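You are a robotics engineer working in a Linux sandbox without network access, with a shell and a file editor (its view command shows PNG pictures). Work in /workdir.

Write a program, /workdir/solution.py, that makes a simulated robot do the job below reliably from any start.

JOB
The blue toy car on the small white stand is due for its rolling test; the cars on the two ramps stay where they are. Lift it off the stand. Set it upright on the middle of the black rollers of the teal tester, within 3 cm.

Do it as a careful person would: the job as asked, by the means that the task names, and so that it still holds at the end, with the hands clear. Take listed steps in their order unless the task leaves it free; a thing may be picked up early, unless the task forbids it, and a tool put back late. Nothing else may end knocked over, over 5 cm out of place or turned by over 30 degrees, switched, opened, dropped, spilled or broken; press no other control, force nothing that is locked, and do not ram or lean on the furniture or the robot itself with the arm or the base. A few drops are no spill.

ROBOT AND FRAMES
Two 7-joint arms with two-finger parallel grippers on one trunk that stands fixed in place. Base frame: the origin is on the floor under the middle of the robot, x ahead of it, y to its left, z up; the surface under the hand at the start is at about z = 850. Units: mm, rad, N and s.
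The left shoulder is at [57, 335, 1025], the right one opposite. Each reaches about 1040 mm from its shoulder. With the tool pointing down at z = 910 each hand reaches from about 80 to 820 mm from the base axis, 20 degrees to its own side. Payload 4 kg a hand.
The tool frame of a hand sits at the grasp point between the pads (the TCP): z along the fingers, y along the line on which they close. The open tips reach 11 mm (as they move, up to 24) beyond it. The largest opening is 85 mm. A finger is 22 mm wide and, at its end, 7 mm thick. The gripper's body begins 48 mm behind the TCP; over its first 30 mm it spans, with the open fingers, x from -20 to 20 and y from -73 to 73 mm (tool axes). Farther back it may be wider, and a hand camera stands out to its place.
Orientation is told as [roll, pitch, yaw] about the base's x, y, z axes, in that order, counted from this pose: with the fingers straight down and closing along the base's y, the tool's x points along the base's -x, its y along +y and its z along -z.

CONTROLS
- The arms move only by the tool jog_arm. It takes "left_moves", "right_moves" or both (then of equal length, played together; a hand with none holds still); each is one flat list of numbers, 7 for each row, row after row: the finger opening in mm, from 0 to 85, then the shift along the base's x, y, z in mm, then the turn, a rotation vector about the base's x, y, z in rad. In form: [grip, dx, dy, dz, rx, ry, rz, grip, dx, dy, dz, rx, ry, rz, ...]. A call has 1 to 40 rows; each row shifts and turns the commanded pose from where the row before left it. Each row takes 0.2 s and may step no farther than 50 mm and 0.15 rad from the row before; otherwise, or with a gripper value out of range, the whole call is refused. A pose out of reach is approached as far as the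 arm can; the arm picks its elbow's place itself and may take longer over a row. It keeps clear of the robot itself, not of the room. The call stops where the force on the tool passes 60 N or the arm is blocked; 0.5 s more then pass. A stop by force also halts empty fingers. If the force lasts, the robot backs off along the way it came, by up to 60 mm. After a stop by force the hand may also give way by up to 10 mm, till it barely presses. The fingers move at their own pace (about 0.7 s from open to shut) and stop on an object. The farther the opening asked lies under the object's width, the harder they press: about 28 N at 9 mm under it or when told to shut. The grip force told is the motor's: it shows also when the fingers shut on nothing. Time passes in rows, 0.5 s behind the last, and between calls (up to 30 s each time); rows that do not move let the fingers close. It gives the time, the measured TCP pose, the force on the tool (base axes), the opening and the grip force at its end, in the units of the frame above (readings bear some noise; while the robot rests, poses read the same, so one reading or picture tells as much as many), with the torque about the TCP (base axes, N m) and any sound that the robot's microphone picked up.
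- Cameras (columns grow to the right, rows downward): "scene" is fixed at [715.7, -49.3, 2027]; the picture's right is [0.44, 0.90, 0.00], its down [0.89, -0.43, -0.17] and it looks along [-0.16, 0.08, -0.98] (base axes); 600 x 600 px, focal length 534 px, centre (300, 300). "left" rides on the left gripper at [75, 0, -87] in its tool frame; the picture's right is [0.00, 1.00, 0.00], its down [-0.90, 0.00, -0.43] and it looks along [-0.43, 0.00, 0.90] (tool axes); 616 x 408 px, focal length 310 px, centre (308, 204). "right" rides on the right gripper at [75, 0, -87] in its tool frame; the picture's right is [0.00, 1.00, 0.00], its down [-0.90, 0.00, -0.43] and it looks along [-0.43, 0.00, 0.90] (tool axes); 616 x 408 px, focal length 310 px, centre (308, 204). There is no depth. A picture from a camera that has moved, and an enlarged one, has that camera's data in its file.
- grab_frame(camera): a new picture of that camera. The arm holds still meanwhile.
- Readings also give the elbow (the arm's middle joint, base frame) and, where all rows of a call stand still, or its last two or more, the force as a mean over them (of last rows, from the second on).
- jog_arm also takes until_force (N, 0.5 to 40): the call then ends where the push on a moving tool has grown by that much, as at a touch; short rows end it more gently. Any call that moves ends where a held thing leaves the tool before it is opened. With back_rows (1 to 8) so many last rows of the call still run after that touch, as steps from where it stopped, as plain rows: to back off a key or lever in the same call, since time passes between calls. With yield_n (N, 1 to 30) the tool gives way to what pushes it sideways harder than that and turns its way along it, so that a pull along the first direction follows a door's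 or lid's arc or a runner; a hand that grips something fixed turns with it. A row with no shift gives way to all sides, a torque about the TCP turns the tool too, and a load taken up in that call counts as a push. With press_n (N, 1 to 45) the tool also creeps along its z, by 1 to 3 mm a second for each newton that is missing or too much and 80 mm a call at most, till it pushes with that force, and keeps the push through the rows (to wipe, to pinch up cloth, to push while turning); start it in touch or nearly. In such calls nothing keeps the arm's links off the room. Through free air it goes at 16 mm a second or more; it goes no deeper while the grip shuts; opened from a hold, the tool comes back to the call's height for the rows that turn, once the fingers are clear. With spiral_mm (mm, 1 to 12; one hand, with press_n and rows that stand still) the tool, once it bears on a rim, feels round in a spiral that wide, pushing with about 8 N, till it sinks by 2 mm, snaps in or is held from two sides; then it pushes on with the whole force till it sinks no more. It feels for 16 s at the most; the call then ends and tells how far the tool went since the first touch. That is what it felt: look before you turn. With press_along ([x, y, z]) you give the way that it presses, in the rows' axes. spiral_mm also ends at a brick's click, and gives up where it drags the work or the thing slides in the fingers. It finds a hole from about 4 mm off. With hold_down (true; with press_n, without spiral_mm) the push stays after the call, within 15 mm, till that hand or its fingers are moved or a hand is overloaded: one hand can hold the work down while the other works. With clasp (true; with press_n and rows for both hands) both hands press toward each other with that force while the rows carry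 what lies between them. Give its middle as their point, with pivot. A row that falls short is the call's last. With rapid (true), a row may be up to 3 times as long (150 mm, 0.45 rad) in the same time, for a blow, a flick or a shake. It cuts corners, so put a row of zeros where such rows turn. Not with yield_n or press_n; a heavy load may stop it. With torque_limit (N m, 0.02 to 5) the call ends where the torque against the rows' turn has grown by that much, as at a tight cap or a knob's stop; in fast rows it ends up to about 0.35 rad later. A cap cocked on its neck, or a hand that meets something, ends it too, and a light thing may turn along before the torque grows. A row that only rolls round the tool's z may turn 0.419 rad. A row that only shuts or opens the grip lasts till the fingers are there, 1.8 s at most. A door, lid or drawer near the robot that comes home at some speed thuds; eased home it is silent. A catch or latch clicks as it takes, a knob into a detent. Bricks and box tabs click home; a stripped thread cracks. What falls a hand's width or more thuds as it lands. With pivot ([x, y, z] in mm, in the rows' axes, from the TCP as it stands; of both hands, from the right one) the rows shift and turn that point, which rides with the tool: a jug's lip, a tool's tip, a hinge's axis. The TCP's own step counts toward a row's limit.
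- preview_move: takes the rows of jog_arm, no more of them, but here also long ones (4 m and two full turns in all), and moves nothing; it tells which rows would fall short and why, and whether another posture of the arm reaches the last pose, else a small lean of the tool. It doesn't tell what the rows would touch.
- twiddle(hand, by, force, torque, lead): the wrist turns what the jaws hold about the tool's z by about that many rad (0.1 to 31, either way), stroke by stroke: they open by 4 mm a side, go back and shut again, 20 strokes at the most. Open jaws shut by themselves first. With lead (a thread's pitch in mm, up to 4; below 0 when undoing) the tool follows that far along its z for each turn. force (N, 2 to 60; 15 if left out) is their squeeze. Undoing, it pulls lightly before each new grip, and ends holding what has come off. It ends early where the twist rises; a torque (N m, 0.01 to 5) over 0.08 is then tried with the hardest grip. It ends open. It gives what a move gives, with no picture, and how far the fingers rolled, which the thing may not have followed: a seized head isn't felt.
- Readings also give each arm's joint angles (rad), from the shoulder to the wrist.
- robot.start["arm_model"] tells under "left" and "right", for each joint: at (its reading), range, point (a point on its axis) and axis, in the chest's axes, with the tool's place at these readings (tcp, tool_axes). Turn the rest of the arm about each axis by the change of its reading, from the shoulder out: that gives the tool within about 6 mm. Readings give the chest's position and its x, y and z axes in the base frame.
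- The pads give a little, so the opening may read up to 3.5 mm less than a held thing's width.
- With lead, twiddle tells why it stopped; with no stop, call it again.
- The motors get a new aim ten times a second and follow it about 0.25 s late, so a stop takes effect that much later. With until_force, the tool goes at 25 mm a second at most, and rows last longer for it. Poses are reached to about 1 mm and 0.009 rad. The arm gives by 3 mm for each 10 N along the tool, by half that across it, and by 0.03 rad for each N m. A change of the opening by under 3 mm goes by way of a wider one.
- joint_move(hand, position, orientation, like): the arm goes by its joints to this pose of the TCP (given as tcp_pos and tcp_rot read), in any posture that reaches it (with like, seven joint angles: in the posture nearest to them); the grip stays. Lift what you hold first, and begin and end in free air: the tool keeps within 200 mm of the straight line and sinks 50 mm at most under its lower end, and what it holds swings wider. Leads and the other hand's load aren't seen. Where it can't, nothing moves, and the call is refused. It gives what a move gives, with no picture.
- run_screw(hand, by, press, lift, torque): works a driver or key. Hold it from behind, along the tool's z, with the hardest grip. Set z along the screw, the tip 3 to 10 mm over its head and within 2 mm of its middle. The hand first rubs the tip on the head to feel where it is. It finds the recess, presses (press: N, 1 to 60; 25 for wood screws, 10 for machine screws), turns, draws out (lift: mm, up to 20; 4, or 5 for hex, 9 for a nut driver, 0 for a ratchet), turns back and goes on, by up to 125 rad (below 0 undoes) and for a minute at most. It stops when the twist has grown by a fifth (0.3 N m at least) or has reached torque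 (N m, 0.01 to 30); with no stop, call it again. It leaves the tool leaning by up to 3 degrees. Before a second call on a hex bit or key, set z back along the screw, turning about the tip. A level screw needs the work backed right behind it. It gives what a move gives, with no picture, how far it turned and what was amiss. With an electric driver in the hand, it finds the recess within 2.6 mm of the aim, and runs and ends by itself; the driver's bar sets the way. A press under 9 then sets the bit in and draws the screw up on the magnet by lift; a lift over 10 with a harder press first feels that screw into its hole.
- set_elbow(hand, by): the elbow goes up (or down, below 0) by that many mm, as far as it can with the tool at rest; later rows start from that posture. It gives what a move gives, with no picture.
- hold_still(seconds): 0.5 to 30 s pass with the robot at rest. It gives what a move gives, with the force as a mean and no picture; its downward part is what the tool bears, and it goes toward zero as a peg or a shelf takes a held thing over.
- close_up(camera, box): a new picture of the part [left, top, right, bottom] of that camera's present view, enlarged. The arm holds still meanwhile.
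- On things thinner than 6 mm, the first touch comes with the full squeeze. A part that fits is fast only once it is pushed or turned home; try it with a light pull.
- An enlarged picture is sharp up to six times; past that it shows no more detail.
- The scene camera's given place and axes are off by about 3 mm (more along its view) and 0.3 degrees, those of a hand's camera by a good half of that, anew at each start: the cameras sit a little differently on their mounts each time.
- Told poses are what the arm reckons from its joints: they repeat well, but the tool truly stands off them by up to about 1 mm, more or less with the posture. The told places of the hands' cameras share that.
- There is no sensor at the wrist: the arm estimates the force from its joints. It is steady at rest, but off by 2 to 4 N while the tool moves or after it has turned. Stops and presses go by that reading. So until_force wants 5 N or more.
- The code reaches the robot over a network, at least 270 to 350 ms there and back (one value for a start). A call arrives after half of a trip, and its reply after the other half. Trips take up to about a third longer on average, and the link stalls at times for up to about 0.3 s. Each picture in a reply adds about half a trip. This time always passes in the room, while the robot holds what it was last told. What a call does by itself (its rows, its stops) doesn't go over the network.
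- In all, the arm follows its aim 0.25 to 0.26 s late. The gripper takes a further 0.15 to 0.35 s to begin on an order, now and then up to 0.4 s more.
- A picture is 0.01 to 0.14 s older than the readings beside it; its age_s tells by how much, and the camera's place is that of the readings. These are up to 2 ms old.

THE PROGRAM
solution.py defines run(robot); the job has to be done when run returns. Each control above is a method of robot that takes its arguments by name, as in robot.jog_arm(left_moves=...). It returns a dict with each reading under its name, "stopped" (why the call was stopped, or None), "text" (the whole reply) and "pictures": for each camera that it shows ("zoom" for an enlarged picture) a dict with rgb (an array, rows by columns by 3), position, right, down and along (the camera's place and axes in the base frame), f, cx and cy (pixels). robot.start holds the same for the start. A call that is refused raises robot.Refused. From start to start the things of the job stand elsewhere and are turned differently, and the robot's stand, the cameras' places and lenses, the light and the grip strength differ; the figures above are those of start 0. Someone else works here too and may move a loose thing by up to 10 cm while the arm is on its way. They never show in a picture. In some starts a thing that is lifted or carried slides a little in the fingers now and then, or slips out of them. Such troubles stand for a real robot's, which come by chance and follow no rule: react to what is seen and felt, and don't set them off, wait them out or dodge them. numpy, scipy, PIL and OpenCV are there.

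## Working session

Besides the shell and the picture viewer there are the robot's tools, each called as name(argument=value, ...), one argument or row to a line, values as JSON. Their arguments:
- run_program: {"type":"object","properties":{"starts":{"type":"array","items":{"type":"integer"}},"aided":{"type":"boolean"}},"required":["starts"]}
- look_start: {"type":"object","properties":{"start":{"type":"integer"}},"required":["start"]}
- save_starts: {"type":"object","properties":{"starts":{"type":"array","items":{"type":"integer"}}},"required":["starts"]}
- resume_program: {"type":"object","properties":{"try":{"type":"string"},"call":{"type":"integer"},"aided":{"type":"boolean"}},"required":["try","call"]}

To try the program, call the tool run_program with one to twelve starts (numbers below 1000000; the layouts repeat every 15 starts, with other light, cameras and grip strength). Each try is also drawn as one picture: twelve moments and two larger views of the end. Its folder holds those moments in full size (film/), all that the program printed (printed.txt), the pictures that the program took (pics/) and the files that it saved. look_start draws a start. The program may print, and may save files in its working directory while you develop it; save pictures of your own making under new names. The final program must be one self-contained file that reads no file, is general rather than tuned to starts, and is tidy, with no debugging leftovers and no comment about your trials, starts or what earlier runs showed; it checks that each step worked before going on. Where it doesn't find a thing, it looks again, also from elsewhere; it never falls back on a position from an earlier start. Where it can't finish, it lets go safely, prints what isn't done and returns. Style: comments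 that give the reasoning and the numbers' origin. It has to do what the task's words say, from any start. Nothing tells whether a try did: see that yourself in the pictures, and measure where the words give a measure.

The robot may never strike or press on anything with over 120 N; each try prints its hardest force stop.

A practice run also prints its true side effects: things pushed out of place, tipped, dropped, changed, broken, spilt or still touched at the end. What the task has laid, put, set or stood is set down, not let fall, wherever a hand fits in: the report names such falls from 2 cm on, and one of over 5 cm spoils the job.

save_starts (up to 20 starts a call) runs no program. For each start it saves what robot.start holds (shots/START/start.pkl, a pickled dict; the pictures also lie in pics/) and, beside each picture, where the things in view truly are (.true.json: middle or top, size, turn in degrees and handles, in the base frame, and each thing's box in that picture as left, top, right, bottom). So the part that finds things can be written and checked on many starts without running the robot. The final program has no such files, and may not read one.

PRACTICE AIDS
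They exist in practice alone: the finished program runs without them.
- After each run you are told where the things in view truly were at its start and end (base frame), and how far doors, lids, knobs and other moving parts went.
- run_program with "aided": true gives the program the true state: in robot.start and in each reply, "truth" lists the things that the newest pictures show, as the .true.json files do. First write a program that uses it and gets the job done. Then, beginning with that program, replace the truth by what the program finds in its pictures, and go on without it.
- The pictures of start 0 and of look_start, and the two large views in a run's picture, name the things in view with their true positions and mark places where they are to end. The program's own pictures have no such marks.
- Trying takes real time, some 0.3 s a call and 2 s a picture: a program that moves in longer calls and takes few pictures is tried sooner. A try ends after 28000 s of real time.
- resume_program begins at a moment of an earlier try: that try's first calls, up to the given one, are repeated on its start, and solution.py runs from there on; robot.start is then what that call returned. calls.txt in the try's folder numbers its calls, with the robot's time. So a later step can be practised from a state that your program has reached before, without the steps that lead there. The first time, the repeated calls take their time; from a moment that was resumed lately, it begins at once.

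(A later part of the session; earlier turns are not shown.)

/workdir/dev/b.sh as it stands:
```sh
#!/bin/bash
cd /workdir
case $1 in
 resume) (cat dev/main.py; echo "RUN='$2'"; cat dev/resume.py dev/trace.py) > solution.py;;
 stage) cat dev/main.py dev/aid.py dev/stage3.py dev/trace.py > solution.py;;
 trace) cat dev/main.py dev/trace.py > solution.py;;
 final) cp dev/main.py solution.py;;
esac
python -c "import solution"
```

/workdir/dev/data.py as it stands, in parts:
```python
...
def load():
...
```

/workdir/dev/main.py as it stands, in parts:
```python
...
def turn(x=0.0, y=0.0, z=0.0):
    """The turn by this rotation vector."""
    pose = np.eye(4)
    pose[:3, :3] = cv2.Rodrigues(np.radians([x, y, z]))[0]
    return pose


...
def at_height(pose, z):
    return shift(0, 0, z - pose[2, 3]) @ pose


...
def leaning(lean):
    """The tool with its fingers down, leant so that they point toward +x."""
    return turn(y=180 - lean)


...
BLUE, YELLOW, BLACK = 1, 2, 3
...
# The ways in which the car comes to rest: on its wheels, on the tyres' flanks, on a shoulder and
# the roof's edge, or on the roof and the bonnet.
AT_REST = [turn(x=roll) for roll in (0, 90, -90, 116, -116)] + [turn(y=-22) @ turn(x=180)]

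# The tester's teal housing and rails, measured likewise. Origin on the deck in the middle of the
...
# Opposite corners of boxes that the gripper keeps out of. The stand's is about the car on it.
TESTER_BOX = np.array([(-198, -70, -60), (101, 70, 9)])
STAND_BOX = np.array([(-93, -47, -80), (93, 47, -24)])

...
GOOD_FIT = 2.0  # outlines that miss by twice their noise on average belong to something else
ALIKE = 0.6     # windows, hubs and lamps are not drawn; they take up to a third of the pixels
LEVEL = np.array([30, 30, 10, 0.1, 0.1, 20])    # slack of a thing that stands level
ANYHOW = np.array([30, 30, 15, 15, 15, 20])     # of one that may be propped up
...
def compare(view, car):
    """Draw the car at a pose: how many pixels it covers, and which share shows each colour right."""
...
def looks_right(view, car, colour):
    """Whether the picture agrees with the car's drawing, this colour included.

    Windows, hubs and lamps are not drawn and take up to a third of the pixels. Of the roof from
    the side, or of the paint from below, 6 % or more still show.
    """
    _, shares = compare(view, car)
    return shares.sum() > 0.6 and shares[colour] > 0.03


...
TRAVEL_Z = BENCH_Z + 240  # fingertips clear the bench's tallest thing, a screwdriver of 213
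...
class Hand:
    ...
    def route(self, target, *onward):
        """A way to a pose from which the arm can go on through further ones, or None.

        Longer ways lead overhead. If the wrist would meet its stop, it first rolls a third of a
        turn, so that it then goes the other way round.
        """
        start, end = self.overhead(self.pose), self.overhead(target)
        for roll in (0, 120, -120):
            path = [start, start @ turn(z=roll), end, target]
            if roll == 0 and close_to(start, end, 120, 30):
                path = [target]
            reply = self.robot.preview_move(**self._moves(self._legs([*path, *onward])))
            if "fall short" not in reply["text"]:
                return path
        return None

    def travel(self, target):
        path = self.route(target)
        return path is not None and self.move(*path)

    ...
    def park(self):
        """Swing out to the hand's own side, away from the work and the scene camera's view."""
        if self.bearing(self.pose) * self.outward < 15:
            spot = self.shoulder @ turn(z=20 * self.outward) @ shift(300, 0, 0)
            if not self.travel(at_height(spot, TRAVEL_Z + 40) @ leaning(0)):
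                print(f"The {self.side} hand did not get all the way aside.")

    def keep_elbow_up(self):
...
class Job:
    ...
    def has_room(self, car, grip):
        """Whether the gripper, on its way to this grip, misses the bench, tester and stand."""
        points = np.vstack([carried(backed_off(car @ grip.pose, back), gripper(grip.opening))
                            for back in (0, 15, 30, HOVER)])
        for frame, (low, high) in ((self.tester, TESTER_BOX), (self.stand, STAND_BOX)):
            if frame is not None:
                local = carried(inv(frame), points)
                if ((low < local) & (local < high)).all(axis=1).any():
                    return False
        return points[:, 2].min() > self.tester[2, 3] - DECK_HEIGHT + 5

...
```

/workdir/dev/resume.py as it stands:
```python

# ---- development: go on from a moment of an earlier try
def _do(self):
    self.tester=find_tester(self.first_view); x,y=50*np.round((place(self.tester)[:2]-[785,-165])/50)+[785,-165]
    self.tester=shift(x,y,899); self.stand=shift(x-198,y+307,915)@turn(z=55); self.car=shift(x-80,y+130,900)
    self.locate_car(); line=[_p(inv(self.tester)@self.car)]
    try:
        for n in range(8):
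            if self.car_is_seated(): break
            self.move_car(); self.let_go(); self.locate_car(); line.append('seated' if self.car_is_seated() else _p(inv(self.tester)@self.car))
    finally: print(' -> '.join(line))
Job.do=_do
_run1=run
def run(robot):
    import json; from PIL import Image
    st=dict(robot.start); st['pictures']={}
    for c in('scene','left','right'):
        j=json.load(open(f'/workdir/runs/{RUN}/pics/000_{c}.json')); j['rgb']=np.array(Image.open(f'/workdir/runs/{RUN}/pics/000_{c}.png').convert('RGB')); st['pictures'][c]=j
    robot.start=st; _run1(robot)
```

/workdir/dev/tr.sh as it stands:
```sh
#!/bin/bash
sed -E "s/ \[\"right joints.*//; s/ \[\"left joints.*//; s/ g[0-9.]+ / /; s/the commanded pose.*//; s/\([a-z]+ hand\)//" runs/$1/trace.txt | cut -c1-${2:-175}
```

run_program(
  starts=[44,45,46,47],
  aided=true,
)

```text
start 44: the program ran to its end; ended at 541 s after 283 calls; force stops 0; side effects: none; picture: runs/025_start44/film.png
truly, at the start (base frame, mm): toy car middle [637.0, 142.0, 915.0], turned -35.0 degrees; tester rollers top [835.0, -165.0, 899.0], turned -90.0 degrees; direction switch middle [665.0, -315.0, 1039.0], slid to -5.0 (shut -5.0, open 5.0); car roof middle [548.0, -36.0, 853.0], turned -80.0 degrees; spare screw middle [570.0, -276.0, 858.0], turned 10.0 degrees; start button middle [669.0, -135.0, 887.0], slid to -0.0 (shut 0.0, open 3.0); cordless screwdriver middle [685.0, -315.0, 975.0], turned -90.0 degrees; spare screw middle [589.0, -275.0, 858.0], turned -70.0 degrees; spare screw middle [580.0, -288.0, 859.0], turned -55.0 degrees; stop button middle [669.0, -195.0, 887.0], slid to -0.0 (shut 0.0, open 3.0); parts tray middle [582.0, -300.0, 862.0], turned -92.0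 degrees; spare screw middle [594.0, -288.0, 858.0], turned 15.0 degrees; spare screw middle [580.0, -306.0, 858.0], turned -130.0 degrees; front right wheel middle [579.0, 123.0, 897.0], turned to 0.0 degrees (shut 0.0, open 360.0); bonnet screw middle [618.0, 115.0, 923.0], turned -35.0 degrees; front left wheel middle [639.0, 81.0, 897.0], turned to 0.0 degrees (shut 0.0, open 360.0)
truly, at the end (base frame, mm): toy car middle [789.0, -53.0, 886.0], turned -90.0 degrees; tester rollers top [835.0, -165.0, 899.0], turned -90.0 degrees; bonnet screw middle [756.0, -53.0, 895.0], turned -90.0 degrees; car roof middle [806.0, -52.0, 913.0], turned -90.0 degrees; roof screw middle [813.0, -52.0, 914.0], turned -90.0 degrees; front right wheel middle [740.0, -17.0, 867.0], turned to 1529.7 degrees (shut 0.0, open 360.0); front left wheel middle [740.0, -90.0, 870.0], turned to -258.3 degrees (shut 0.0, open 360.0); start button middle [669.0, -135.0, 887.0], slid to -0.0 (shut 0.0, open 3.0); first test roller middle [772.0, -165.0, 894.0], turned to 6.6 degrees (shut 0.0, open 360.0); second test roller middle [799.0, -165.0, 894.0], turned to 0.1 degrees (shut 0.0, open 360.0); rear right wheel middle [840.0, -17.0, 867.0], turned to -369.6 degrees (shut 0.0, open 360.0); stop button middle [669.0, -195.0, 887.0], slid to -0.0 (shut 0.0, open 3.0); third test roller middle [872.0, -165.0, 894.0], turned to 0.5 degrees (shut 0.0, open 360.0); car roof middle [548.0, -36.0, 853.0], turned -80.0 degrees; direction switch middle [665.0, -315.0, 1039.0], slid to -5.0 (shut -5.0, open 5.0); fourth test roller middle [899.0, -165.0, 894.0], turned to 0.1 degrees (shut 0.0, open 360.0)
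truly, parts that move: direction switch slides from -5 (shut) to 5 (open) mm: -5 at the start, -5 to -5 on the way, -5 at the end; start button slides from 0 (shut) to 3 (open) mm: -0 at the start, -0 to -0 on the way, -0 at the end; stop button slides from 0 (shut) to 3 (open) mm: -0 at the start, -0 to -0 on the way, -0 at the end; front right wheel turns from 0 (shut) to 360 (open) degrees: 0 at the start, -341.2 to 1539.9 on the way, 1529.7 at the end; front left wheel turns from 0 (shut) to 360 (open) degrees: 0 at the start, -516.2 to 75.5 on the way, -258.3 at the end; first test roller turns from 0 (shut) to 360 (open) degrees: 0 at the start, -0.1 to 6.6 on the way, 6.6 at the end; second test roller turns from 0 (shut) to 360 (open) degrees: 0 at the start, 0 to 0.1 on the way, 0.1 at the end; third test roller turns from 0 (shut) to 360 (open) degrees: 0 at the start, -0.1 to 0.5 on the way, 0.5 at the end
0.22 w0 -130,202,-13 h32 t0 > -130,202,-14 h35 t0 > -24,314,-14 h48 t0 > ok
0.29 w0 -98,202,-14 h77 t0 > ok
0.63 w0 -18,121,-1 h0 t21 > ok
0.62 w0 -112,216,-17 h23 t158 > -88,196,-10 h-139 t116 ERR5/180 > -85,197,-10 h43 t116 > -84,198,-10 h43 t116 > -128,198,-14 h42 t2 > ok
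0.77 w0 -76,171,-10 h-7 t116 > -127,155,-12 h-44 t0 > -122,157,-12 h-47 t0 > -83,183,-12 h1 t0 > -46,112,-13 h0 t2 > -46,112,-12 h-0 t3
Not done: the car is not set on the rollers (neither hand finds a way to grip or move the car).

start 45: the program ran to its end; ended at 669 s after 358 calls; force stops 0; side effects: none; picture: runs/025_start45/film.png
truly, at the start (base frame, mm): toy car middle [637.0, 92.0, 915.0], turned -35.0 degrees; tester rollers top [835.0, -215.0, 899.0], turned -90.0 degrees; front right wheel middle [579.0, 73.0, 897.0], turned to 0.0 degrees (shut 0.0, open 360.0); car roof middle [647.0, 106.0, 941.0], turned -35.0 degrees; bonnet screw middle [618.0, 65.0, 923.0], turned -35.0 degrees; roof screw middle [651.0, 112.0, 942.0], turned -35.0 degrees; rear right wheel middle [636.0, 155.0, 897.0], turned to 0.0 degrees (shut 0.0, open 360.0); front left wheel middle [639.0, 31.0, 897.0], turned to 0.0 degrees (shut 0.0, open 360.0); rear left wheel middle [696.0, 113.0, 897.0], turned to 0.0 degrees (shut 0.0, open 360.0); car roof middle [521.0, -85.0, 853.0], turned -80.0 degrees; direction switch middle [666.0, -365.0, 1039.0], slid to -5.0 (shut -5.0, open 5.0)
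truly, at the end (base frame, mm): toy car middle [835.0, -215.0, 934.0], turned -90.0 degrees; tester rollers top [835.0, -215.0, 899.0], turned -90.0 degrees; bonnet screw middle [802.0, -215.0, 942.0], turned -90.0 degrees; car roof middle [853.0, -215.0, 961.0], turned -90.0 degrees; roof screw middle [859.0, -215.0, 961.0], turned -90.0 degrees; front left wheel middle [786.0, -252.0, 916.0], turned to 392.0 degrees (shut 0.0, open 360.0); front right wheel middle [786.0, -178.0, 916.0], turned to 117.8 degrees (shut 0.0, open 360.0); first test roller middle [772.0, -215.0, 894.0], turned to 0.2 degrees (shut 0.0, open 360.0); second test roller middle [799.0, -215.0, 894.0], turned to -7.9 degrees (shut 0.0, open 360.0); cordless screwdriver middle [685.0, -365.0, 975.0], turned -90.0 degrees; stop button middle [669.0, -245.0, 887.0], slid to -0.0 (shut 0.0, open 3.0); start button middle [669.0, -185.0, 887.0], slid to -0.0 (shut 0.0, open 3.0); rear left wheel middle [886.0, -252.0, 916.0], turned to 163.5 degrees (shut 0.0, open 360.0); rear right wheel middle [886.0, -178.0, 916.0], turned to 197.3 degrees (shut 0.0, open 360.0); third test roller middle [872.0, -215.0, 894.0], turned to -121.1 degrees (shut 0.0, open 360.0); fourth test roller middle [899.0, -215.0, 894.0], turned to -33.4 degrees (shut 0.0, open 360.0)
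truly, parts that move: front right wheel turns from 0 (shut) to 360 (open) degrees: 0 at the start, -295.7 to 117.8 on the way, 117.8 at the end; rear right wheel turns from 0 (shut) to 360 (open) degrees: 0 at the start, -1.5 to 197.3 on the way, 197.3 at the end; front left wheel turns from 0 (shut) to 360 (open) degrees: 0 at the start, 0 to 392 on the way, 392 at the end; rear left wheel turns from 0 (shut) to 360 (open) degrees: 0 at the start, -349.5 to 163.5 on the way, 163.5 at the end; direction switch slides from -5 (shut) to 5 (open) mm: -5 at the start, -5 to -5 on the way, -5 at the end; start button slides from 0 (shut) to 3 (open) mm: -0 at the start, -0 to -0 on the way, -0 at the end; stop button slides from 0 (shut) to 3 (open) mm: -0 at the start, -0 to -0 on the way, -0 at the end; first test roller turns from 0 (shut) to 360 (open) degrees: 0 at the start, -0.3 to 0.2 on the way, 0.2 at the end
0.79 w57 -33,32,39 h-0 t7 > ok
0.67 w0 57,26,44 h41 t0 > ok
0.18 w0 -148,230,-13 h40 t0 > ok
0.10 w0 -40,121,-16 h-16 t158 ERR8/17 > -47,120,-16 h-13 t158 ERR2/16 > -17,215,-16 h-16 t158 > -17,215,-16 h-16 t158 > -105,176,-10 h-48 t116 > -101,173,-10 h-50 t116 > -137,167,-12 h-44 t0 > ok
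0.20 w0 -147,230,-13 h40 t0 > ok
0.10 w0 -27,160,-16 h-62 t158 > -95,199,-10 h-169 t116 ERR4/180 > -93,199,-10 h14 t116 > -132,212,-13 h42 t0 > ok
0.23 w0 -133,187,-13 h62 t0 > ok

start 46: the program ran to its end; ended at 640 s after 377 calls; force stops 0; side effects: none; picture: runs/025_start46/film.png
truly, at the start (base frame, mm): toy car middle [587.0, 192.0, 915.0], turned -35.0 degrees; tester rollers top [785.0, -115.0, 899.0], turned -90.0 degrees; car roof middle [597.0, 206.0, 941.0], turned -35.0 degrees; front right wheel middle [529.0, 173.0, 897.0], turned to 0.0 degrees (shut 0.0, open 360.0); bonnet screw middle [568.0, 165.0, 923.0], turned -35.0 degrees; roof screw middle [601.0, 212.0, 942.0], turned -35.0 degrees; rear right wheel middle [586.0, 255.0, 897.0], turned to 0.0 degrees (shut 0.0, open 360.0); front left wheel middle [589.0, 131.0, 897.0], turned to 0.0 degrees (shut 0.0, open 360.0); direction switch middle [615.0, -265.0, 1039.0], slid to -5.0 (shut -5.0, open 5.0); rear left wheel middle [646.0, 213.0, 897.0], turned to 0.0 degrees (shut 0.0, open 360.0); cordless screwdriver middle [635.0, -265.0, 975.0], turned -90.0 degrees; car roof middle [560.0, -108.0, 853.0], turned -80.0 degrees; parts tray middle [532.0, -250.0, 862.0], turned -92.0 degrees; spare screw middle [530.0, -256.0, 858.0], turned -130.0 degrees; stop button middle [619.0, -145.0, 887.0], slid to -0.0 (shut 0.0, open 3.0); start button middle [619.0, -85.0, 887.0], slid to -0.0 (shut 0.0, open 3.0)
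truly, at the end (base frame, mm): toy car middle [785.0, -116.0, 934.0], turned -90.0 degrees; car roof middle [802.0, -116.0, 961.0], turned -90.0 degrees; bonnet screw middle [752.0, -116.0, 942.0], turned -90.0 degrees; roof screw middle [809.0, -116.0, 961.0], turned -90.0 degrees; front right wheel middle [736.0, -79.0, 916.0], turned to 466.8 degrees (shut 0.0, open 360.0); front left wheel middle [736.0, -153.0, 916.0], turned to 786.5 degrees (shut 0.0, open 360.0); first test roller middle [722.0, -115.0, 894.0], turned to -0.5 degrees (shut 0.0, open 360.0); second test roller middle [749.0, -115.0, 894.0], turned to 0.2 degrees (shut 0.0, open 360.0); cordless screwdriver middle [635.0, -265.0, 975.0], turned -90.0 degrees; rear right wheel middle [836.0, -79.0, 916.0], turned to -451.5 degrees (shut 0.0, open 360.0); third test roller middle [822.0, -115.0, 894.0], turned to -0.5 degrees (shut 0.0, open 360.0); fourth test roller middle [849.0, -115.0, 894.0], turned to 0.0 degrees (shut 0.0, open 360.0); start button middle [619.0, -85.0, 887.0], slid to -0.0 (shut 0.0, open 3.0); stop button middle [619.0, -145.0, 887.0], slid to -0.0 (shut 0.0, open 3.0); car roof middle [560.0, -108.0, 853.0], turned -80.0 degrees; charging dock cord middle [833.0, -292.0, 855.0]
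truly, parts that move: front right wheel turns from 0 (shut) to 360 (open) degrees: 0 at the start, 0 to 466.8 on the way, 466.8 at the end; rear right wheel turns from 0 (shut) to 360 (open) degrees: 0 at the start, -451.5 to 13.2 on the way, -451.5 at the end; front left wheel turns from 0 (shut) to 360 (open) degrees: 0 at the start, 0 to 786.5 on the way, 786.5 at the end; direction switch slides from -5 (shut) to 5 (open) mm: -5 at the start, -5 to -5 on the way, -5 at the end; rear left wheel turns from 0 (shut) to 360 (open) degrees: 0 at the start, -239.1 to 21.4 on the way, -230.6 at the end; stop button slides from 0 (shut) to 3 (open) mm: -0 at the start, -0 to -0 on the way, -0 at the end; start button slides from 0 (shut) to 3 (open) mm: -0 at the start, -0 to -0 on the way, -0 at the end; first test roller turns from 0 (shut) to 360 (open) degrees: 0 at the start, -0.5 to 0 on the way, -0.5 at the end
0.21 w0 -138,209,-14 h38 t0 > ok
0.67 w0 -58,165,-10 h16 t116 > -121,138,-14 h-11 t0 > ok
0.80 w57 ok
The right hand did not get all the way aside.
The right hand did not get all the way aside.
The right hand did not get all the way aside.
The right hand did not get all the way aside.
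The right hand did not get all the way aside.
The right hand did not get all the way aside.
The right hand did not get all the way aside.
The right hand did not get all the way aside.
The right hand did not get all the way aside.
The right hand did not get all the way aside.
The right hand did not get all the way aside.
0.63 w0 -85,218,-16 h8 t158 > -85,218,-16 h8 t158 > -85,218,-16 h8 t158 > -85,218,-16 h8 t158 > -70,124,-16 h8 t158 > -106,165,-10 h148 t116 ERR4/180 > -104,164,-10 h-34 t116 > -142,177,-14 h-71 t2 > ok
0.29 w0 -119,167,-14 h53 t0 > ok
0.23 w0 -91,228,-14 h12 t0 > ok
0.18 w0 -142,220,-14 h40 t0 > ok

start 47: the program ran to its end; ended at 331 s after 181 calls; force stops 0; side effects: none; picture: runs/025_start47/film.png
truly, at the start (base frame, mm): toy car middle [587.0, 142.0, 915.0], turned -35.0 degrees; tester rollers top [785.0, -165.0, 899.0], turned -90.0 degrees; car roof middle [597.0, 156.0, 941.0], turned -35.0 degrees; bonnet screw middle [568.0, 115.0, 923.0], turned -35.0 degrees; roof screw middle [601.0, 162.0, 942.0], turned -35.0 degrees; front right wheel middle [529.0, 123.0, 897.0], turned to 0.0 degrees (shut 0.0, open 360.0); rear right wheel middle [586.0, 205.0, 897.0], turned to 0.0 degrees (shut 0.0, open 360.0); front left wheel middle [589.0, 81.0, 897.0], turned to 0.0 degrees (shut 0.0, open 360.0); rear left wheel middle [646.0, 163.0, 897.0], turned to 0.0 degrees (shut 0.0, open 360.0); car roof middle [473.0, -36.0, 853.0], turned -80.0 degrees; direction switch middle [615.0, -315.0, 1039.0], slid to -5.0 (shut -5.0, open 5.0); cordless screwdriver middle [635.0, -315.0, 975.0], turned -90.0 degrees; spare screw middle [530.0, -288.0, 859.0], turned -55.0 degrees; spare screw middle [539.0, -275.0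, 858.0], turned -70.0 degrees; parts tray middle [532.0, -300.0, 862.0], turned -92.0 degrees; spare screw middle [530.0, -306.0, 858.0], turned -130.0 degrees
truly, at the end (base frame, mm): toy car middle [785.0, -165.0, 934.0], turned -90.0 degrees; bonnet screw middle [752.0, -165.0, 942.0], turned -90.0 degrees; car roof middle [802.0, -165.0, 961.0], turned -90.0 degrees; roof screw middle [809.0, -165.0, 961.0], turned -90.0 degrees; front left wheel middle [736.0, -202.0, 916.0], turned to 75.6 degrees (shut 0.0, open 360.0); front right wheel middle [736.0, -128.0, 916.0], turned to -242.2 degrees (shut 0.0, open 360.0); first test roller middle [722.0, -165.0, 894.0], turned to 19.2 degrees (shut 0.0, open 360.0); second test roller middle [749.0, -165.0, 894.0], turned to -22.9 degrees (shut 0.0, open 360.0); cordless screwdriver middle [635.0, -315.0, 975.0], turned -90.0 degrees; stop button middle [619.0, -195.0, 887.0], slid to -0.0 (shut 0.0, open 3.0); start button middle [619.0, -135.0, 887.0], slid to -0.0 (shut 0.0, open 3.0); rear right wheel middle [836.0, -128.0, 916.0], turned to -363.2 degrees (shut 0.0, open 360.0); third test roller middle [822.0, -165.0, 894.0], turned to 24.2 degrees (shut 0.0, open 360.0); fourth test roller middle [849.0, -165.0, 894.0], turned to -29.4 degrees (shut 0.0, open 360.0); parts tray middle [532.0, -300.0, 862.0], turned -92.0 degrees; charging dock cord middle [833.0, -342.0, 855.0]
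truly, parts that move: front right wheel turns from 0 (shut) to 360 (open) degrees: 0 at the start, -246.6 to 174.8 on the way, -242.2 at the end; rear right wheel turns from 0 (shut) to 360 (open) degrees: 0 at the start, -367.6 to 0 on the way, -363.2 at the end; front left wheel turns from 0 (shut) to 360 (open) degrees: 0 at the start, -54.7 to 269.8 on the way, 75.6 at the end; rear left wheel turns from 0 (shut) to 360 (open) degrees: 0 at the start, -693.7 to 0 on the way, -689.6 at the end; direction switch slides from -5 (shut) to 5 (open) mm: -5 at the start, -5 to -5 on the way, -5 at the end; stop button slides from 0 (shut) to 3 (open) mm: -0 at the start, -0 to -0 on the way, -0 at the end; start button slides from 0 (shut) to 3 (open) mm: -0 at the start, -0 to -0 on the way, -0 at the end; first test roller turns from 0 (shut) to 360 (open) degrees: 0 at the start, -0.8 to 19.4 on the way, 19.2 at the end
0.72 w57 -3,34,40 h1 t5 > ok
0.70 w57 ok
0.25 w0 -123,194,-13 h67 t0 > ok
0.71 w57 -35,31,41 h2 t7 > ok
0.82 w56 ok
0.80 w40 39,21,40 h26 t4 > ok
0.71 w0 31,32,37 h-2 t6 ERR4/6 > ok
```

```bash
cd /workdir && dev/tr.sh 025_start44 165 | grep -v truth | awk '/DROP 0.77/{p=1} p' | tail -58
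```

```text
(no output)
```

```bash
cd /workdir && dev/tr.sh 025_start46 190 | grep -v truth | awk '/DROP 0.6[23]/{p=1} p' | sed -E 's/\(1 is at the shoulder\)//; s/would fall short//' | sed -n 12,50p
```

```text
108 198.7 r [689.5, -104.5, 1111.1] [0.005, -0.525, 0.053] F[-0.3, 0.1, 0.8] w0.0 e1368 q[0.0, 0.6, -0.8, 1.1, 0.8, 1.2, 2.4] 
109 200.5 r [688.9, -104.4, 1111.9] [0.005, -0.525, 0.053] F[0.3, 1.4, -0.8] w85.1 e1369 q[0.0, 0.6, -0.8, 1.1, 0.8, 1.2, 2.4] 
113 206.1 r [611.6, 39.4, 1089.4] [0.002, -0.262, 0.6] F[0.1, 0.3, -1.6] w85.1 e1313 q[0.3, 0.8, -0.9, 0.7, 0.7, 1.5, 2.9] 
  locate_car:  [700.9, 102.7, 881.7] h8.1 t158.0
115 right hand : row 3, 4, 5, 6, 7, 8 (row 3: joint 7 at its end ; short by 56.0 mm and 2.391 rad; another posture o
  PLAN right w81 z[ 0.5  -0.    0.87] x[ 0.87 -0.   -0.5 ] legs4 goal [686.1, 64.1, 898.1] h-30.0 t132.0
117 216.9 r [565.2, 83.2, 1026.8] [-0.007, 0.909, -3.004] F[2.8, -1.2, 0.2] w85.1 e1394 q[1.1, 0.5, 0.1, 1.7, 1.2, 0.6, -1.7] 
118 218.0 r [565.7, 83.2, 994.7] [-0.007, 0.908, -3.004] F[1.7, -0.9, -0.1] w85.1 e1384 q[1.1, 0.5, 0.2, 1.7, 1.3, 0.5, -1.8] 
  locate_car:  [701.6, 102.0, 881.7] h8.0 t158.0
120 221.3 r [659.5, 94.8, 920.2] [-0.002, 0.906, -3.0] F[2.9, -1.5, -0.1] w85.1 e1320 q[1.0, 0.8, 0.2, 1.5, 1.3, 0.4, -1.9] 
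124 232.4 r [611.4, 39.3, 1091.3] [0.0, -0.26, 0.595] F[1.4, 0.1, 0.4] w85.1 e1344 q[0.7, 0.7, 0.2, 0.7, -0.2, 1.5, -3.1] 
  locate_car:  [701.0, 102.4, 881.7] h8.0 t158.0
  locate_car:  [701.0, 102.4, 881.7] h8.0 t158.0
  PLAN right w81 z[ 0.64 -0.    0.77] x[ 0.77 -0.   -0.64] legs4 goal [686.1, 64.1, 898.1] h-30.0 t132.0
128 243.0 r [549.6, 81.4, 968.9] [0.004, 1.079, -3.004] F[2.5, -2.2, 0.1] w85.1 e1360 q[1.3, 0.6, 0.4, 1.9, 1.7, 0.6, -2.5] 
  locate_car:  [700.8, 101.9, 881.7] h8.3 t158.0
130 246.3 r [653.6, 95.4, 912.7] [-0.002, 1.082, -2.995] F[1.6, -1.0, -1.9] w85.1 e1299 q[1.1, 0.9, 0.4, 1.7, 1.9, 0.5, -2.6] 
134 257.3 r [611.5, 38.5, 1090.4] [-0.002, -0.255, 0.592] F[1.3, 0.9, 0.4] w85.1 e1343 q[0.7, 0.7, 0.2, 0.7, -0.2, 1.5, -3.1] 
  locate_car:  [700.8, 102.7, 881.7] h8.1 t158.0
  locate_car:  [700.9, 102.4, 881.7] h8.2 t158.0
137 right hand : row 6, 7, 8 (row 6: joint 7 at its end ; short by 14.0 mm and 0.0 rad; another posture of the arm r
138 right hand : row 2, 3, 6, 7, 8 (row 2: joint 7 at its end ; short by 1.0 mm and 1.728 rad; another posture of th
139 right hand : row 6, 7, 8 (row 6: joint 7 at its end ; short by 14.0 mm and 0.0 rad; another posture of the arm r
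140 right hand : row 6 (row 6: joint 7 at its end ; short by 14.0 mm and 0.0 rad; another posture of the arm reaches
141 right hand : row 2, 3, 6 (row 2: joint 7 at its end ; short by 1.0 mm and 1.728 rad; another posture of the arm 
142 right hand : row 6 (row 6: joint 7 at its end ; short by 14.0 mm and 0.0 rad; another posture of the arm reaches
143 right hand : row 6, 7, 8 (row 6: joint 7 at its end ; short by 14.0 mm and 0.0 rad; another posture of the arm r
144 right hand : row 2, 3, 6, 7, 8 (row 2: joint 7 at its end ; short by 1.0 mm and 1.728 rad; another posture of th
145 right hand : row 6, 7, 8 (row 6: joint 7 at its end ; short by 14.0 mm and 0.0 rad; another posture of the arm r
146 right hand : row 6 (row 6: joint 7 at its end ; short by 14.0 mm and 0.0 rad; another posture of the arm reaches
147 right hand : row 2, 3, 6 (row 2: joint 7 at its end ; short by 1.0 mm and 1.728 rad; another posture of the arm 
148 right hand : row 6 (row 6: joint 7 at its end ; short by 14.0 mm and 0.0 rad; another posture of the arm reaches
  PLAN right w81 z[ 0.26 -0.    0.97] x[ 0.97 -0.   -0.26] legs4 goal [686.1, 64.1, 898.1] h-30.0 t132.0
150 271.5 r [597.5, 85.7, 1025.6] [0.005, 0.64, -2.998] F[2.5, -1.1, 0.3] w85.1 e1377 q[0.8, 0.6, -0.0, 1.3, 0.6, 0.8, -1.0] 
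  locate_car:  [702.1, 102.2, 881.7] h8.3 t158.0
152 274.8 r [669.8, 97.2, 929.6] [-0.002, 0.644, -2.993] F[3.8, -0.7, 1.7] w85.1 e1317 q[0.8, 0.8, 0.0, 1.2, 0.6, 0.6, -1.0] 
156 286.1 r [610.4, 41.0, 1090.4] [-0.005, -0.26, 0.595] F[1.7, 1.6, 1.0] w85.1 e1344 q[0.7, 0.7, 0.2, 0.7, -0.2, 1.5, -3.1] 
  locate_car:  [700.7, 102.6, 881.7] h8.1 t158.0
  locate_car:  [700.7, 102.2, 881.7] h7.9 t158.0
```

```bash
cd /workdir && dev/tr.sh 025_start44 150 | grep -v truth | sed -E 's/\(1 is at the shoulder\)//; s/would fall short//' | awk '/DROP 0.7/{p=1} p' | grep -v "hand :" | sed -E 's/ F\[[^]]*\]//' | tail -62; dev/tr.sh 025_start44 150 | tail -12 | grep "would" | cut -c1-130
```

```text
216 414.2 l [750.4, 38.2, 944.3] [-0.518, -0.471, 0.122] w80.4 e1309 q[0.0, 0.8, -0.5, 1.3, 0.1, 0.5, 2.8] 
  locate_car:  [767.1, 5.1, 888.1] h-6.5 t116.0
218 418.6 l [774.0, 15.9, 905.1] [-0.508, -0.469, 0.134] w80.4 e1277 q[0.1, 0.9, -0.5, 1.2, 0.2, 0.5, 2.7] 
219 424.4 l [774.6, 15.6, 905.5] [-0.51, -0.462, 0.134] w57.1 e1276 q[0.1, 0.9, -0.5, 1.2, 0.2, 0.5, 2.7] 
220 426.1 l [773.9, 15.7, 989.8] [-0.51, -0.461, 0.134] w57.1 e1304 q[0.1, 0.9, -0.5, 1.0, 0.2, 0.7, 2.7] 
221 429.9 l [751.1, 2.8, 1003.2] [0.977, -0.316, -0.951] w57.1 e1283 q[0.8, 0.9, 0.1, 1.0, 1.0, 1.0, 2.7] 
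222 434.4 l [751.0, 2.5, 920.9] [0.977, -0.316, -0.951] w57.1 e1247 q[0.8, 1.0, 0.2, 1.1, 1.1, 0.9, 2.5] 
223 436.4 l [750.3, 2.7, 918.3] [0.982, -0.319, -0.953] w57.1 e1246 q[0.8, 1.0, 0.2, 1.1, 1.1, 0.9, 2.5] 
224 437.6 l [750.6, 2.3, 918.2] [0.986, -0.317, -0.953] w57.1 e1245 q[0.8, 1.0, 0.2, 1.1, 1.1, 0.9, 2.5] 
225 440.3 l [750.5, 2.1, 918.9] [0.981, -0.312, -0.951] w71.5 e1246 q[0.8, 1.0, 0.2, 1.1, 1.1, 0.9, 2.5] 
226 443.6 l [629.5, -50.5, 994.4] [0.979, -0.314, -0.951] w71.5 e1307 q[1.0, 0.8, 0.1, 1.2, 1.0, 1.1, 2.5] 
227 445.8 l [629.4, -50.0, 994.2] [0.979, -0.312, -0.949] w85.2 e1308 q[1.0, 0.8, 0.1, 1.2, 1.0, 1.1, 2.5] 
231 452.2 l [618.0, 37.0, 1090.7] [-0.005, -0.263, -0.485] w85.2 e1370 q[0.4, 0.6, -0.3, 0.9, 0.2, 1.4, 3.1] 
  locate_car:  [708.4, -9.5, 886.9] h-44.5 t0.1
  PLAN left w81 z[ 0.5   0.   -0.87] x[-0.87  0.   -0.5 ] legs1 goal [751.8, 17.5, 891.9] h-0.1 t0.0
234 455.5 l [646.6, 49.8, 1027.1] [-0.002, -0.527, -0.778] w85.2 e1337 q[-0.2, 0.7, -1.1, 1.3, 0.7, 0.9, 3.1] 
  locate_car:  [708.9, -9.1, 886.2] h-44.5 t0.0
236 458.4 l [690.6, 9.3, 922.7] [-0.003, -0.525, -0.775] w85.2 e1272 q[-0.1, 1.0, -1.0, 1.3, 0.9, 0.8, 3.0] 
  locate_car:  [708.9, -9.6, 886.4] h-44.3 t0.1
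238 462.6 l [709.3, -9.8, 880.4] [0.004, -0.518, -0.779] w85.2 e1242 q[0.0, 1.0, -0.9, 1.2, 0.9, 0.7, 2.9] 
239 464.5 l [708.9, -9.2, 881.2] [0.002, -0.518, -0.779] w81.1 e1243 q[-0.0, 1.0, -0.9, 1.2, 0.9, 0.7, 2.9] 
240 466.8 l [709.5, -8.8, 965.2] [0.004, -0.522, -0.777] w0.0 e1272 q[-0.0, 1.0, -1.0, 1.1, 0.8, 0.9, 3.0] ['stopped in row 4 : the
241 469.3 l [648.0, 50.7, 1112.1] [0.004, -0.522, -0.777] w0.0 e1335 q[-0.2, 0.8, -1.3, 1.1, 0.8, 1.2, 3.1] 
242 471.3 l [648.3, 50.4, 1112.2] [0.002, -0.52, -0.777] w85.2 e1335 q[-0.2, 0.8, -1.3, 1.1, 0.8, 1.2, 3.1] 
  locate_car:  [713.3, -7.2, 886.3] h-46.9 t0.0
  PLAN left w81 z[ 0.5   0.   -0.87] x[-0.87  0.   -0.5 ] legs1 goal [751.8, 17.5, 891.9] h-0.1 t0.0
245 474.3 l [655.1, 55.3, 1027.6] [0.0, -0.527, -0.815] w85.2 e1311 q[-0.3, 0.8, -1.2, 1.3, 0.8, 1.0, 3.0] 
  locate_car:  [713.2, -7.1, 886.0] h-46.8 t0.0
247 477.2 l [696.7, 11.3, 923.3] [-0.002, -0.523, -0.819] w85.2 e1253 q[-0.1, 1.0, -1.1, 1.3, 0.9, 0.8, 3.0] 
  locate_car:  [713.4, -7.5, 886.1] h-46.6 t0.1
249 481.4 l [713.8, -7.4, 881.0] [-0.002, -0.523, -0.819] w85.2 e1225 q[-0.0, 1.1, -1.0, 1.2, 1.0, 0.8, 3.0] 
250 483.5 l [713.6, -7.5, 881.2] [-0.002, -0.526, -0.812] w81.1 e1226 q[-0.0, 1.1, -1.0, 1.2, 1.0, 0.8, 3.0] 
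251 485.3 l [713.6, -7.6, 965.1] [-0.004, -0.523, -0.812] w81.1 e1253 q[-0.0, 1.0, -1.1, 1.1, 0.9, 1.0, 3.1] 
  locate_held_car:  [713.9, -8.1, 971.0] h-46.5 t0.1 held [-3.4 -0.  -4.7]
253 488.7 l [751.8, 17.4, 962.9] [0.003, -0.525, -0.005] w81.1 e1274 q[0.3, 0.9, -0.7, 0.9, 1.0, 1.1, 2.2] 
  locate_held_car:  [751.9, 17.4, 969.6] h-0.3 t0.2 held [-3.4 -0.  -4.7]
255 493.9 l [752.2, 17.9, 882.2] [0.001, -0.522, 0.0] w81.1 e1248 q[0.2, 1.0, -0.7, 1.1, 1.1, 0.9, 2.1] 
256 495.2 l [752.2, 17.9, 881.8] [-0.004, -0.527, 0.004] w81.1 e1249 q[0.2, 1.0, -0.7, 1.1, 1.1, 0.9, 2.0] 
257 496.4 l [752.7, 17.9, 881.7] [-0.004, -0.527, 0.004] w81.1 e1248 q[0.2, 1.0, -0.7, 1.1, 1.1, 0.9, 2.0] 
258 498.3 l [752.6, 17.9, 881.7] [-0.004, -0.527, 0.004] w85.2 e1249 q[0.2, 1.0, -0.7, 1.1, 1.1, 0.9, 2.0] 
259 500.8 l [665.5, 18.3, 1021.7] [0.0, -0.52, 0.002] w85.2 e1340 q[0.2, 0.7, -0.8, 1.2, 0.9, 1.1, 2.1] 
  locate_car:  [752.9, 18.0, 886.3] h0.5 t0.0
262 507.4 l [339.2, 438.8, 1129.2] [-0.003, -0.005, 0.345] w85.2 e1393 q[-1.6, 0.5, -1.9, 1.6, 0.5, 1.7, 2.5] 
  PLAN right w81 z[ 0.5   0.   -0.87] x[-0.87  0.   -0.5 ] legs4 goal [835.8, -165.3, 933.9] h-0.1 t0.1
264 512.9 r [666.9, 17.8, 1028.4] [0.005, -0.522, 0.007] w85.2 e1317 q[0.3, 0.8, -0.9, 1.1, 1.1, 1.2, 2.0] 
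  locate_car:  [752.3, 17.5, 884.0] h0.2 t0.0
266 515.8 r [727.6, 17.5, 921.7] [0.004, -0.525, 0.0] w85.2 e1252 q[0.3, 1.0, -0.8, 1.0, 1.2, 1.1, 2.0] 
  locate_car:  [751.9, 17.6, 884.8] h0.3 t0.0
268 519.8 r [751.9, 17.6, 879.3] [-0.009, -0.52, 0.005] w85.2 e1220 q[0.3, 1.1, -0.8, 0.9, 1.2, 1.1, 2.0] 
269 521.8 r [752.1, 17.7, 880.2] [-0.009, -0.52, 0.005] w81.1 e1220 q[0.3, 1.1, -0.8, 0.9, 1.2, 1.1, 2.0] 
270 523.6 r [751.4, 18.0, 964.5] [-0.009, -0.52, 0.005] w81.1 e1248 q[0.3, 1.0, -0.8, 0.8, 1.1, 1.2, 2.2] 
  locate_held_car:  [751.7, 17.8, 969.9] h0.2 t0.5 held [-3.3 -0.3 -4.6]
272 527.1 r [821.7, -136.1, 964.0] [-0.009, -0.529, 0.004] w0.0 e1245 q[0.0, 1.0, -0.9, 0.8, 1.1, 1.1, 2.4] ['stopped in row 10 : 
273 529.6 r [735.8, -133.3, 1110.5] [-0.007, -0.527, 0.007] w0.0 e1333 q[-0.0, 0.8, -1.0, 0.9, 1.0, 1.3, 2.4] 
274 531.5 r [735.9, -132.8, 1111.0] [-0.007, -0.529, 0.007] w85.2 e1333 q[0.0, 0.8, -1.0, 0.9, 1.0, 1.3, 2.4] 
278 535.6 r [694.2, -92.2, 1090.0] [0.003, -0.265, 0.363] w85.2 e1294 q[0.1, 0.9, -1.0, 0.6, 0.8, 1.6, 2.9] 
  locate_car:  [789.3, -52.8, 885.5] h0.1 t2.3
  PLAN right w58 z[ 0.5   0.   -0.87] x[-0.87  0.   -0.5 ] legs1 goal [835.8, -165.3, 933.9] h-0.1 t0.1
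281 539.0 r [713.9, -45.8, 1066.9] [-0.047, -0.531, 0.028] w85.2 e1317 q[0.2, 0.8, -0.9, 0.9, 1.0, 1.3, 2.2] 
  locate_car:  [789.6, -53.3, 886.3] h-0.6 t3.3
  locate_car:  [789.6, -53.2, 886.2] h-0.6 t3.1
  PLAN none
```

```bash
cd /workdir && cat dev/fall3.py; dev/tr.sh 025_start46 150 | grep -v truth | awk '$1>156 && $1<230' | sed -E 's/\(1 is at the shoulder\)//; s/would fall short//' | sed -E 's/^[0-9]+ (right|left) hand/\1/' | awk '!s[$0]++' | head -24
```

```text
from fall import *
from multiprocessing import Pool
def err(T,p): return 'FAIL' if p is None else f"{place(inv(T)@p)} {np.degrees(norm(way(T,p)[1])):.0f}d"
D=data([f'runs/{a}/rec.pkl' for a in sys.argv[2:]])
def ok(T,p,kind):
    if p is None: return False
    d=place(p)-place(T); ax=np.degrees(np.arccos(abs(p[:3,1]@T[:3,1]))); up=p[:3,2]@T[:3,2]>.7
    across=abs(d@T[:3,1]) if tilt(T)>140 else abs(d@T[:3,2])
    if kind[0]=='d' and int(kind[1:])<100: return norm(d)<7 and ax<7 and up and across<(1.5 if tilt(T)>140 else 5)
    return norm(d)<13 and ax<10 and up
def one(i):
    name,kind,v,T,r=D[i]
    p=find_car(v,shift(40,-80,60)@T) if kind in('scene','look') else fit_fallen_car(v,shift(5,-5,0)@T)
    return ok(T,p,kind),f"{name} {kind} t{tilt(T):.0f} {err(T,p)} | "+str((100*compare(v,T if p is None else p)[1]).round())
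for var in sys.argv[1].split('|'):
    exec(var)
    with Pool(2) as P: R=P.map(one,range(len(D)))
    print(var,sum(g for g,l in R),len(R))
    for g,l in R:
        if not g or 'ALL' in var: print('  ' if g else ' !',l)
160 293.7 r [337.9, -436.8, 1131.0] [0.007, -0.001, -0.346] F[0.2, 1.7, 1.3] w85.1 e1433 q[1.3, 0.2, 2.1, 1.7, -0.2, 1.6, -2.8] 
left : row 3, 6, 7 (row 3: joint 1 at its end ; short by 18.0 mm and 0.035 rad; another posture of the 
left : row 2, 3, 6, 7 (row 2: joint 6, 7 at its end ; short by 2.0 mm and 0.995 rad; another posture of
164 296.9 l [338.3, 437.7, 1130.0] [0.002, 0.0, 0.347] F[-1.6, 1.0, 0.9] w0.0 e1444 q[0.7, -0.1, 0.9, 1.6, 0.1, 1.6, 3.1] 
165 305.7 l [566.8, 223.4, 1105.1] [-0.094, -0.183, 0.658] F[-2.0, 0.9, 1.0] w0.0 e1417 q[0.5, 0.4, 0.4, 1.3, -0.1, 1.3, 2.4] 
166 309.5 l [694.0, 104.7, 979.8] [0.004, -0.262, -0.356] F[0.0, 0.5, 1.5] w0.0 e1330 q[0.2, 0.8, -0.3, 1.0, 0.3, 1.1, 3.0] 
167 312.9 l [695.1, 104.4, 932.7] [0.002, -0.267, -0.354] F[-2.2, 0.1, 0.3] w0.0 e1318 q[0.2, 0.8, -0.4, 1.1, 0.3, 1.0, 3.0] ["stopped in row 13 : the
168 317.9 l [710.7, 7.9, 930.8] [0.005, -0.279, -0.351] F[-1.7, 2.4, 7.9] w0.0 e1275 q[0.4, 0.9, -0.3, 0.8, 0.4, 1.1, 2.9] 
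169 319.9 l [679.2, 16.7, 1036.5] [0.002, -0.26, -0.349] F[-1.4, -0.6, -1.8] w0.0 e1312 q[0.4, 0.8, -0.4, 0.7, 0.3, 1.4, 2.9] 
170 321.9 l [678.9, 16.2, 1037.0] [0.002, -0.262, -0.349] F[-0.9, 0.0, -1.2] w85.1 e1312 q[0.4, 0.8, -0.4, 0.7, 0.3, 1.4, 2.9] 
173 329.7 l [338.7, 437.4, 1129.7] [-0.003, -0.003, 0.346] F[-0.8, -0.4, -1.2] w85.1 e1396 q[-1.6, 0.5, -1.9, 1.6, 0.5, 1.7, 2.5] 
175 334.7 r [611.7, -5.2, 1025.0] [0.007, -0.651, 0.136] F[1.8, 0.2, 1.9] w85.1 e1282 q[1.4, 0.9, 1.6, 1.6, -1.1, 0.9, -2.8] 
177 338.0 r [682.7, 4.6, 929.0] [-0.007, -0.651, 0.143] F[1.1, 2.1, 1.9] w85.1 e1219 q[1.2, 1.1, 1.4, 1.5, -1.3, 0.8, -2.8] 
179 342.7 r [711.5, 10.2, 892.1] [-0.003, -0.644, 0.148] F[-1.7, 1.4, 3.4] w85.1 e1195 q[1.2, 1.1, 1.3, 1.4, -1.3, 0.8, -2.8] 
180 344.6 r [713.4, 8.7, 893.2] [-0.005, -0.641, 0.145] F[0.5, -0.5, 4.3] w81.2 e1195 q[1.2, 1.1, 1.3, 1.4, -1.3, 0.8, -2.8] 
181 346.2 r [712.9, 7.6, 975.9] [0.002, -0.639, 0.141] F[1.0, -0.9, -3.3] w81.2 e1229 q[1.2, 1.0, 1.4, 1.3, -1.2, 1.0, -2.9] 
182 349.3 r [685.0, 56.1, 982.4] [0.838, -0.21, -0.691] F[1.3, -1.0, -1.3] w81.2 e1303 q[1.1, 0.8, 1.1, 1.6, -1.7, 0.8, -3.1] 
183 353.7 r [684.6, 55.5, 899.8] [0.836, -0.209, -0.691] F[0.9, 0.2, -1.1] w81.2 e1260 q[1.1, 1.0, 1.0, 1.7, -2.0, 0.8, -2.8] 
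184 354.9 r [685.0, 56.0, 899.5] [0.841, -0.21, -0.691] F[-1.7, 0.0, 1.9] w81.2 e1260 q[1.1, 1.0, 1.0, 1.7, -2.0, 0.8, -2.8] 
185 357.2 r [685.1, 55.9, 899.4] [0.841, -0.207, -0.693] F[-3.1, -0.4, 0.1] w85.1 e1260 q[1.1, 1.0, 1.0, 1.7, -2.0, 0.8, -2.8] 
186 359.7 r [589.6, -22.4, 1002.5] [0.835, -0.208, -0.691] F[-0.9, 0.3, 0.2] w85.1 e1372 q[1.2, 0.6, 1.2, 2.0, -1.7, 0.8, -2.8] 
right : row 1, 2, 3 (row 1: joint 7 at its end ; short by 7.0 mm and 0.0 rad; another posture of the ar
right : row 1 (row 1: joint 7 at its end ; short by 7.0 mm and 0.0 rad; another posture of the arm reac
left : row 7, 8 (row 7: the arm would meet the other arm; short by 4.0 mm and 0.244 rad; no clear posture reaches the last po
```

```bash
cd /workdir && export OMP_NUM_THREADS=1; cat dev/fall.py | head -30; python - <<'E'
import pickle,glob,numpy as np
from collections import Counter
c=Counter()
for f in glob.glob('runs/0*/rec.pkl'):
    for r in pickle.load(open(f,'rb')):
        T=r['T']
        if T is not None and T[2,2]<0.5 and (r['width'] is None or r['opening']>0): c[tuple(np.round(T[2,:3]*20)/20+0)]+=1
for k,v in c.most_common(14): print(np.array(k),v)
E
time python dev/fall3.py "A=1" 025_start44 025_start45 025_start46 020_start44 020_start45
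```

```text
import sys,pickle,glob,time; sys.path.insert(0,'dev')
import main
from main import *
np.set_printoptions(suppress=True,precision=1,linewidth=200)
def data(runs=None):
    out=[]
    for f in runs or sorted(glob.glob('runs/*/rec.pkl')):
        for i,r in enumerate(pickle.load(open(f,'rb'))):
            T=r.get('T')
            if T is None or r['opening']==0 or tilt(T)<60: continue
            v=View(r['pic']); v.camera=r['camera']; seen=v.inside(v.project(carried(T,WHOLE_CAR))).mean()
            if seen<.6: continue
            kind='scene' if r['tool'] is None else 'look' if abs(r['tool'][2,3]-1090)<4 else f"d{norm(place(r['tool'])-place(T)):.0f}"
            out.append((f"{f[5:8]}_{f.split('/')[1][9:]}:{i}",kind,v,T,r))
    return out
if __name__=='__main__':
    for name,kind,v,T,r in data():
        rgb = cv2.GaussianBlur(r['pic']["rgb"].astype(np.float32), (0, 0), 0.7)
        high, low = rgb.max(2), rgb.min(2)
        pale = (low > 0.68 * high) & (high < 250) & (high > 0.5 * np.percentile(high, 95))
        hue,col,l=cv2.split(cv2.cvtColor(rgb/np.median(rgb[pale],axis=0),cv2.COLOR_RGB2HSV))
        m=cv2.fillConvexPoly(np.zeros(l.shape,np.uint8),cv2.convexHull(v.project(carried(T,WHOLE_CAR)).round().astype(np.int32)),1)
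        k=int(3/v.pixel_size(place(T)))*2+3
        out=(cv2.dilate(m,np.ones((2*k+1,2*k+1)))>0)&~(cv2.dilate(m,np.ones((k,k)))>0)
        a=l[(m>0)&(col<.3)&(l<.55)]; b=l[out]
        print(name,kind,f"t{tilt(T):.0f}",(100*np.percentile(a,[10,50,80,90])).round(),(100*np.percentile(b,[2,10,25])).round())
[ 0.   -0.9  -0.45] 61
[ 0.4   0.   -0.95] 45
[ 0.1  0.  -1. ] 26
[ 0.    0.9  -0.45] 24
[ 0.35  0.   -0.95] 23
[ 0.   1.  -0.2] 3
[ 0.4  0.  -0.9] 2
A=1 98 110
 ! 025_45:35 d60 t158 FAIL | [ 0.  3.  0. 84.]
 ! 025_46:31 d59 t158 FAIL | [ 0.  3.  0. 86.]
 ! 025_46:36 d59 t158 FAIL | [ 0.  2.  0. 88.]
 ! 025_46:41 d59 t158 FAIL | [ 0.  2.  0. 87.]
 ! 025_46:42 scene t158 [-4.3  0.5 -3.9] 26d | [ 0.  3.  0. 68.]
 ! 020_44:33 d71 t158 FAIL | [ 0.  3.  0. 86.]
 ! 020_44:41 d72 t158 FAIL | [ 0.  3.  0. 86.]
 ! 020_45:3 d326 t174 [ 6.6 -5.4 -0.8] 19d | [ 0. 18.  0. 54.]
 ! 020_45:7 d65 t174 FAIL | [ 0.  3.  0. 88.]
 ! 020_45:12 d59 t174 FAIL | [ 0.  2.  0. 89.]
 ! 020_45:16 d185 t174 [17.6 -0.3  0. ] 16d | [ 0. 10.  0. 70.]
 ! 020_45:17 d63 t174 [15.7 -0.3 -0.2] 16d | [ 0. 10.  0. 75.]
real	0m57.923s
user	1m40.452s
sys	0m0.860s
```

```bash
cd /workdir && export OMP_NUM_THREADS=1; python - <<'E'
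s=open('dev/main.py').read()
def rep(a,b):
    global s
    assert s.count(a)==1,(s.count(a),a)
    s=s.replace(a,b)
rep('''# the roof's edge, or on the roof and the bonnet.
AT_REST = [turn(x=roll) for roll in (0, 90, -90, 116, -116)] + [turn(y=-22) @ turn(x=180)]
''','''# the roof's edge; and upside down on the roof and the bonnet, or on the roof and its screw.
AT_REST = [turn(x=roll) for roll in (0, 90, -90, 116, -116)]
AT_REST += [turn(y=pitch) @ turn(x=180) for pitch in (-22, -6)]
''')
rep('''ALIKE = 0.6     # windows, hubs and lamps are not drawn; they take up to a third of the pixels
''','')
rep('''    Windows, hubs and lamps are not drawn and take up to a third of the pixels. Of the roof from
    the side, or of the paint from below, 6 % or more still show.
    """
    _, shares = compare(view, car)
    return shares.sum() > 0.6 and shares[colour] > 0.03
''','''    Windows, hubs and lamps are not drawn and take up to a third of the pixels. The roof makes up
    6 % even from the side, the paint 2 % even from below; half of that has to show.
    """
    _, shares = compare(view, car)
    return shares.sum() > 0.6 and shares[colour] > {YELLOW: 0.03, BLUE: 0.01}[colour]
''')
rep('''TESTER_BOX = np.array([(-198, -70, -60), (101, 70, 9)])
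''','''HOUSING_BOX = np.array([(-198, -70, -60), (101, 70, -10)])
RAILS_BOX = np.array([(-198, -63, -10), (101, 63, 9)])  # it covers the buttons too
''')
rep('''        for frame, (low, high) in ((self.tester, TESTER_BOX), (self.stand, STAND_BOX)):
''','''        boxes = [(self.tester, HOUSING_BOX), (self.tester, RAILS_BOX), (self.stand, STAND_BOX)]
        for frame, (low, high) in boxes:
''')
rep("path = [start, start @ turn(z=roll), end, target]","path = [start @ turn(z=roll), end, target]")
rep('''        """Swing out to the hand's own side, away from the work and the scene camera's view."""
''','''        """Swing out to the hand's own side, away from the work and the scene camera's view.

        Should it stay short of that, the other arm's previews still keep clear of it.
        """
''')
rep('''            if not self.travel(at_height(spot, TRAVEL_Z + 40) @ leaning(0)):
                print(f"The {self.side} hand did not get all the way aside.")
''','''            self.travel(at_height(spot, TRAVEL_Z + 40) @ leaning(0))
''')
open('dev/main.py','w').write(s)
E
time python dev/fall3.py "A=1"
```

```text
A=1 172 179
 ! 013_36:10 d65 t116 [ 6.8  1.7 -3.9] 1d | [ 0. 68.  0.  7.]
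 ! 020_46:43 d233 t101 [2.8 0.6 4.7] 11d | [ 0. 57.  0. 10.]
 ! 020_46:44 scene t101 [-2.   0.9  6.1] 11d | [ 0. 47.  0. 30.]
 ! 020_46:45 look t101 [3.4 0.3 3. ] 11d | [ 0. 60.  0.  7.]
 ! 025_45:36 scene t158 [-15.1  -3.7  -6.3] 178d | [ 0.  6.  0. 74.]
 ! 025_46:32 scene t158 [-12.7   3.   -5.3] 179d | [ 0.  5.  0. 79.]
 ! 025_46:42 scene t158 [-4.3  0.5 -3.9] 26d | [ 0.  3.  0. 68.]
real	1m39.614s
user	2m58.153s
sys	0m1.162s
```

```bash
cd /workdir && dev/b.sh stage
```

```text
(no output)
```

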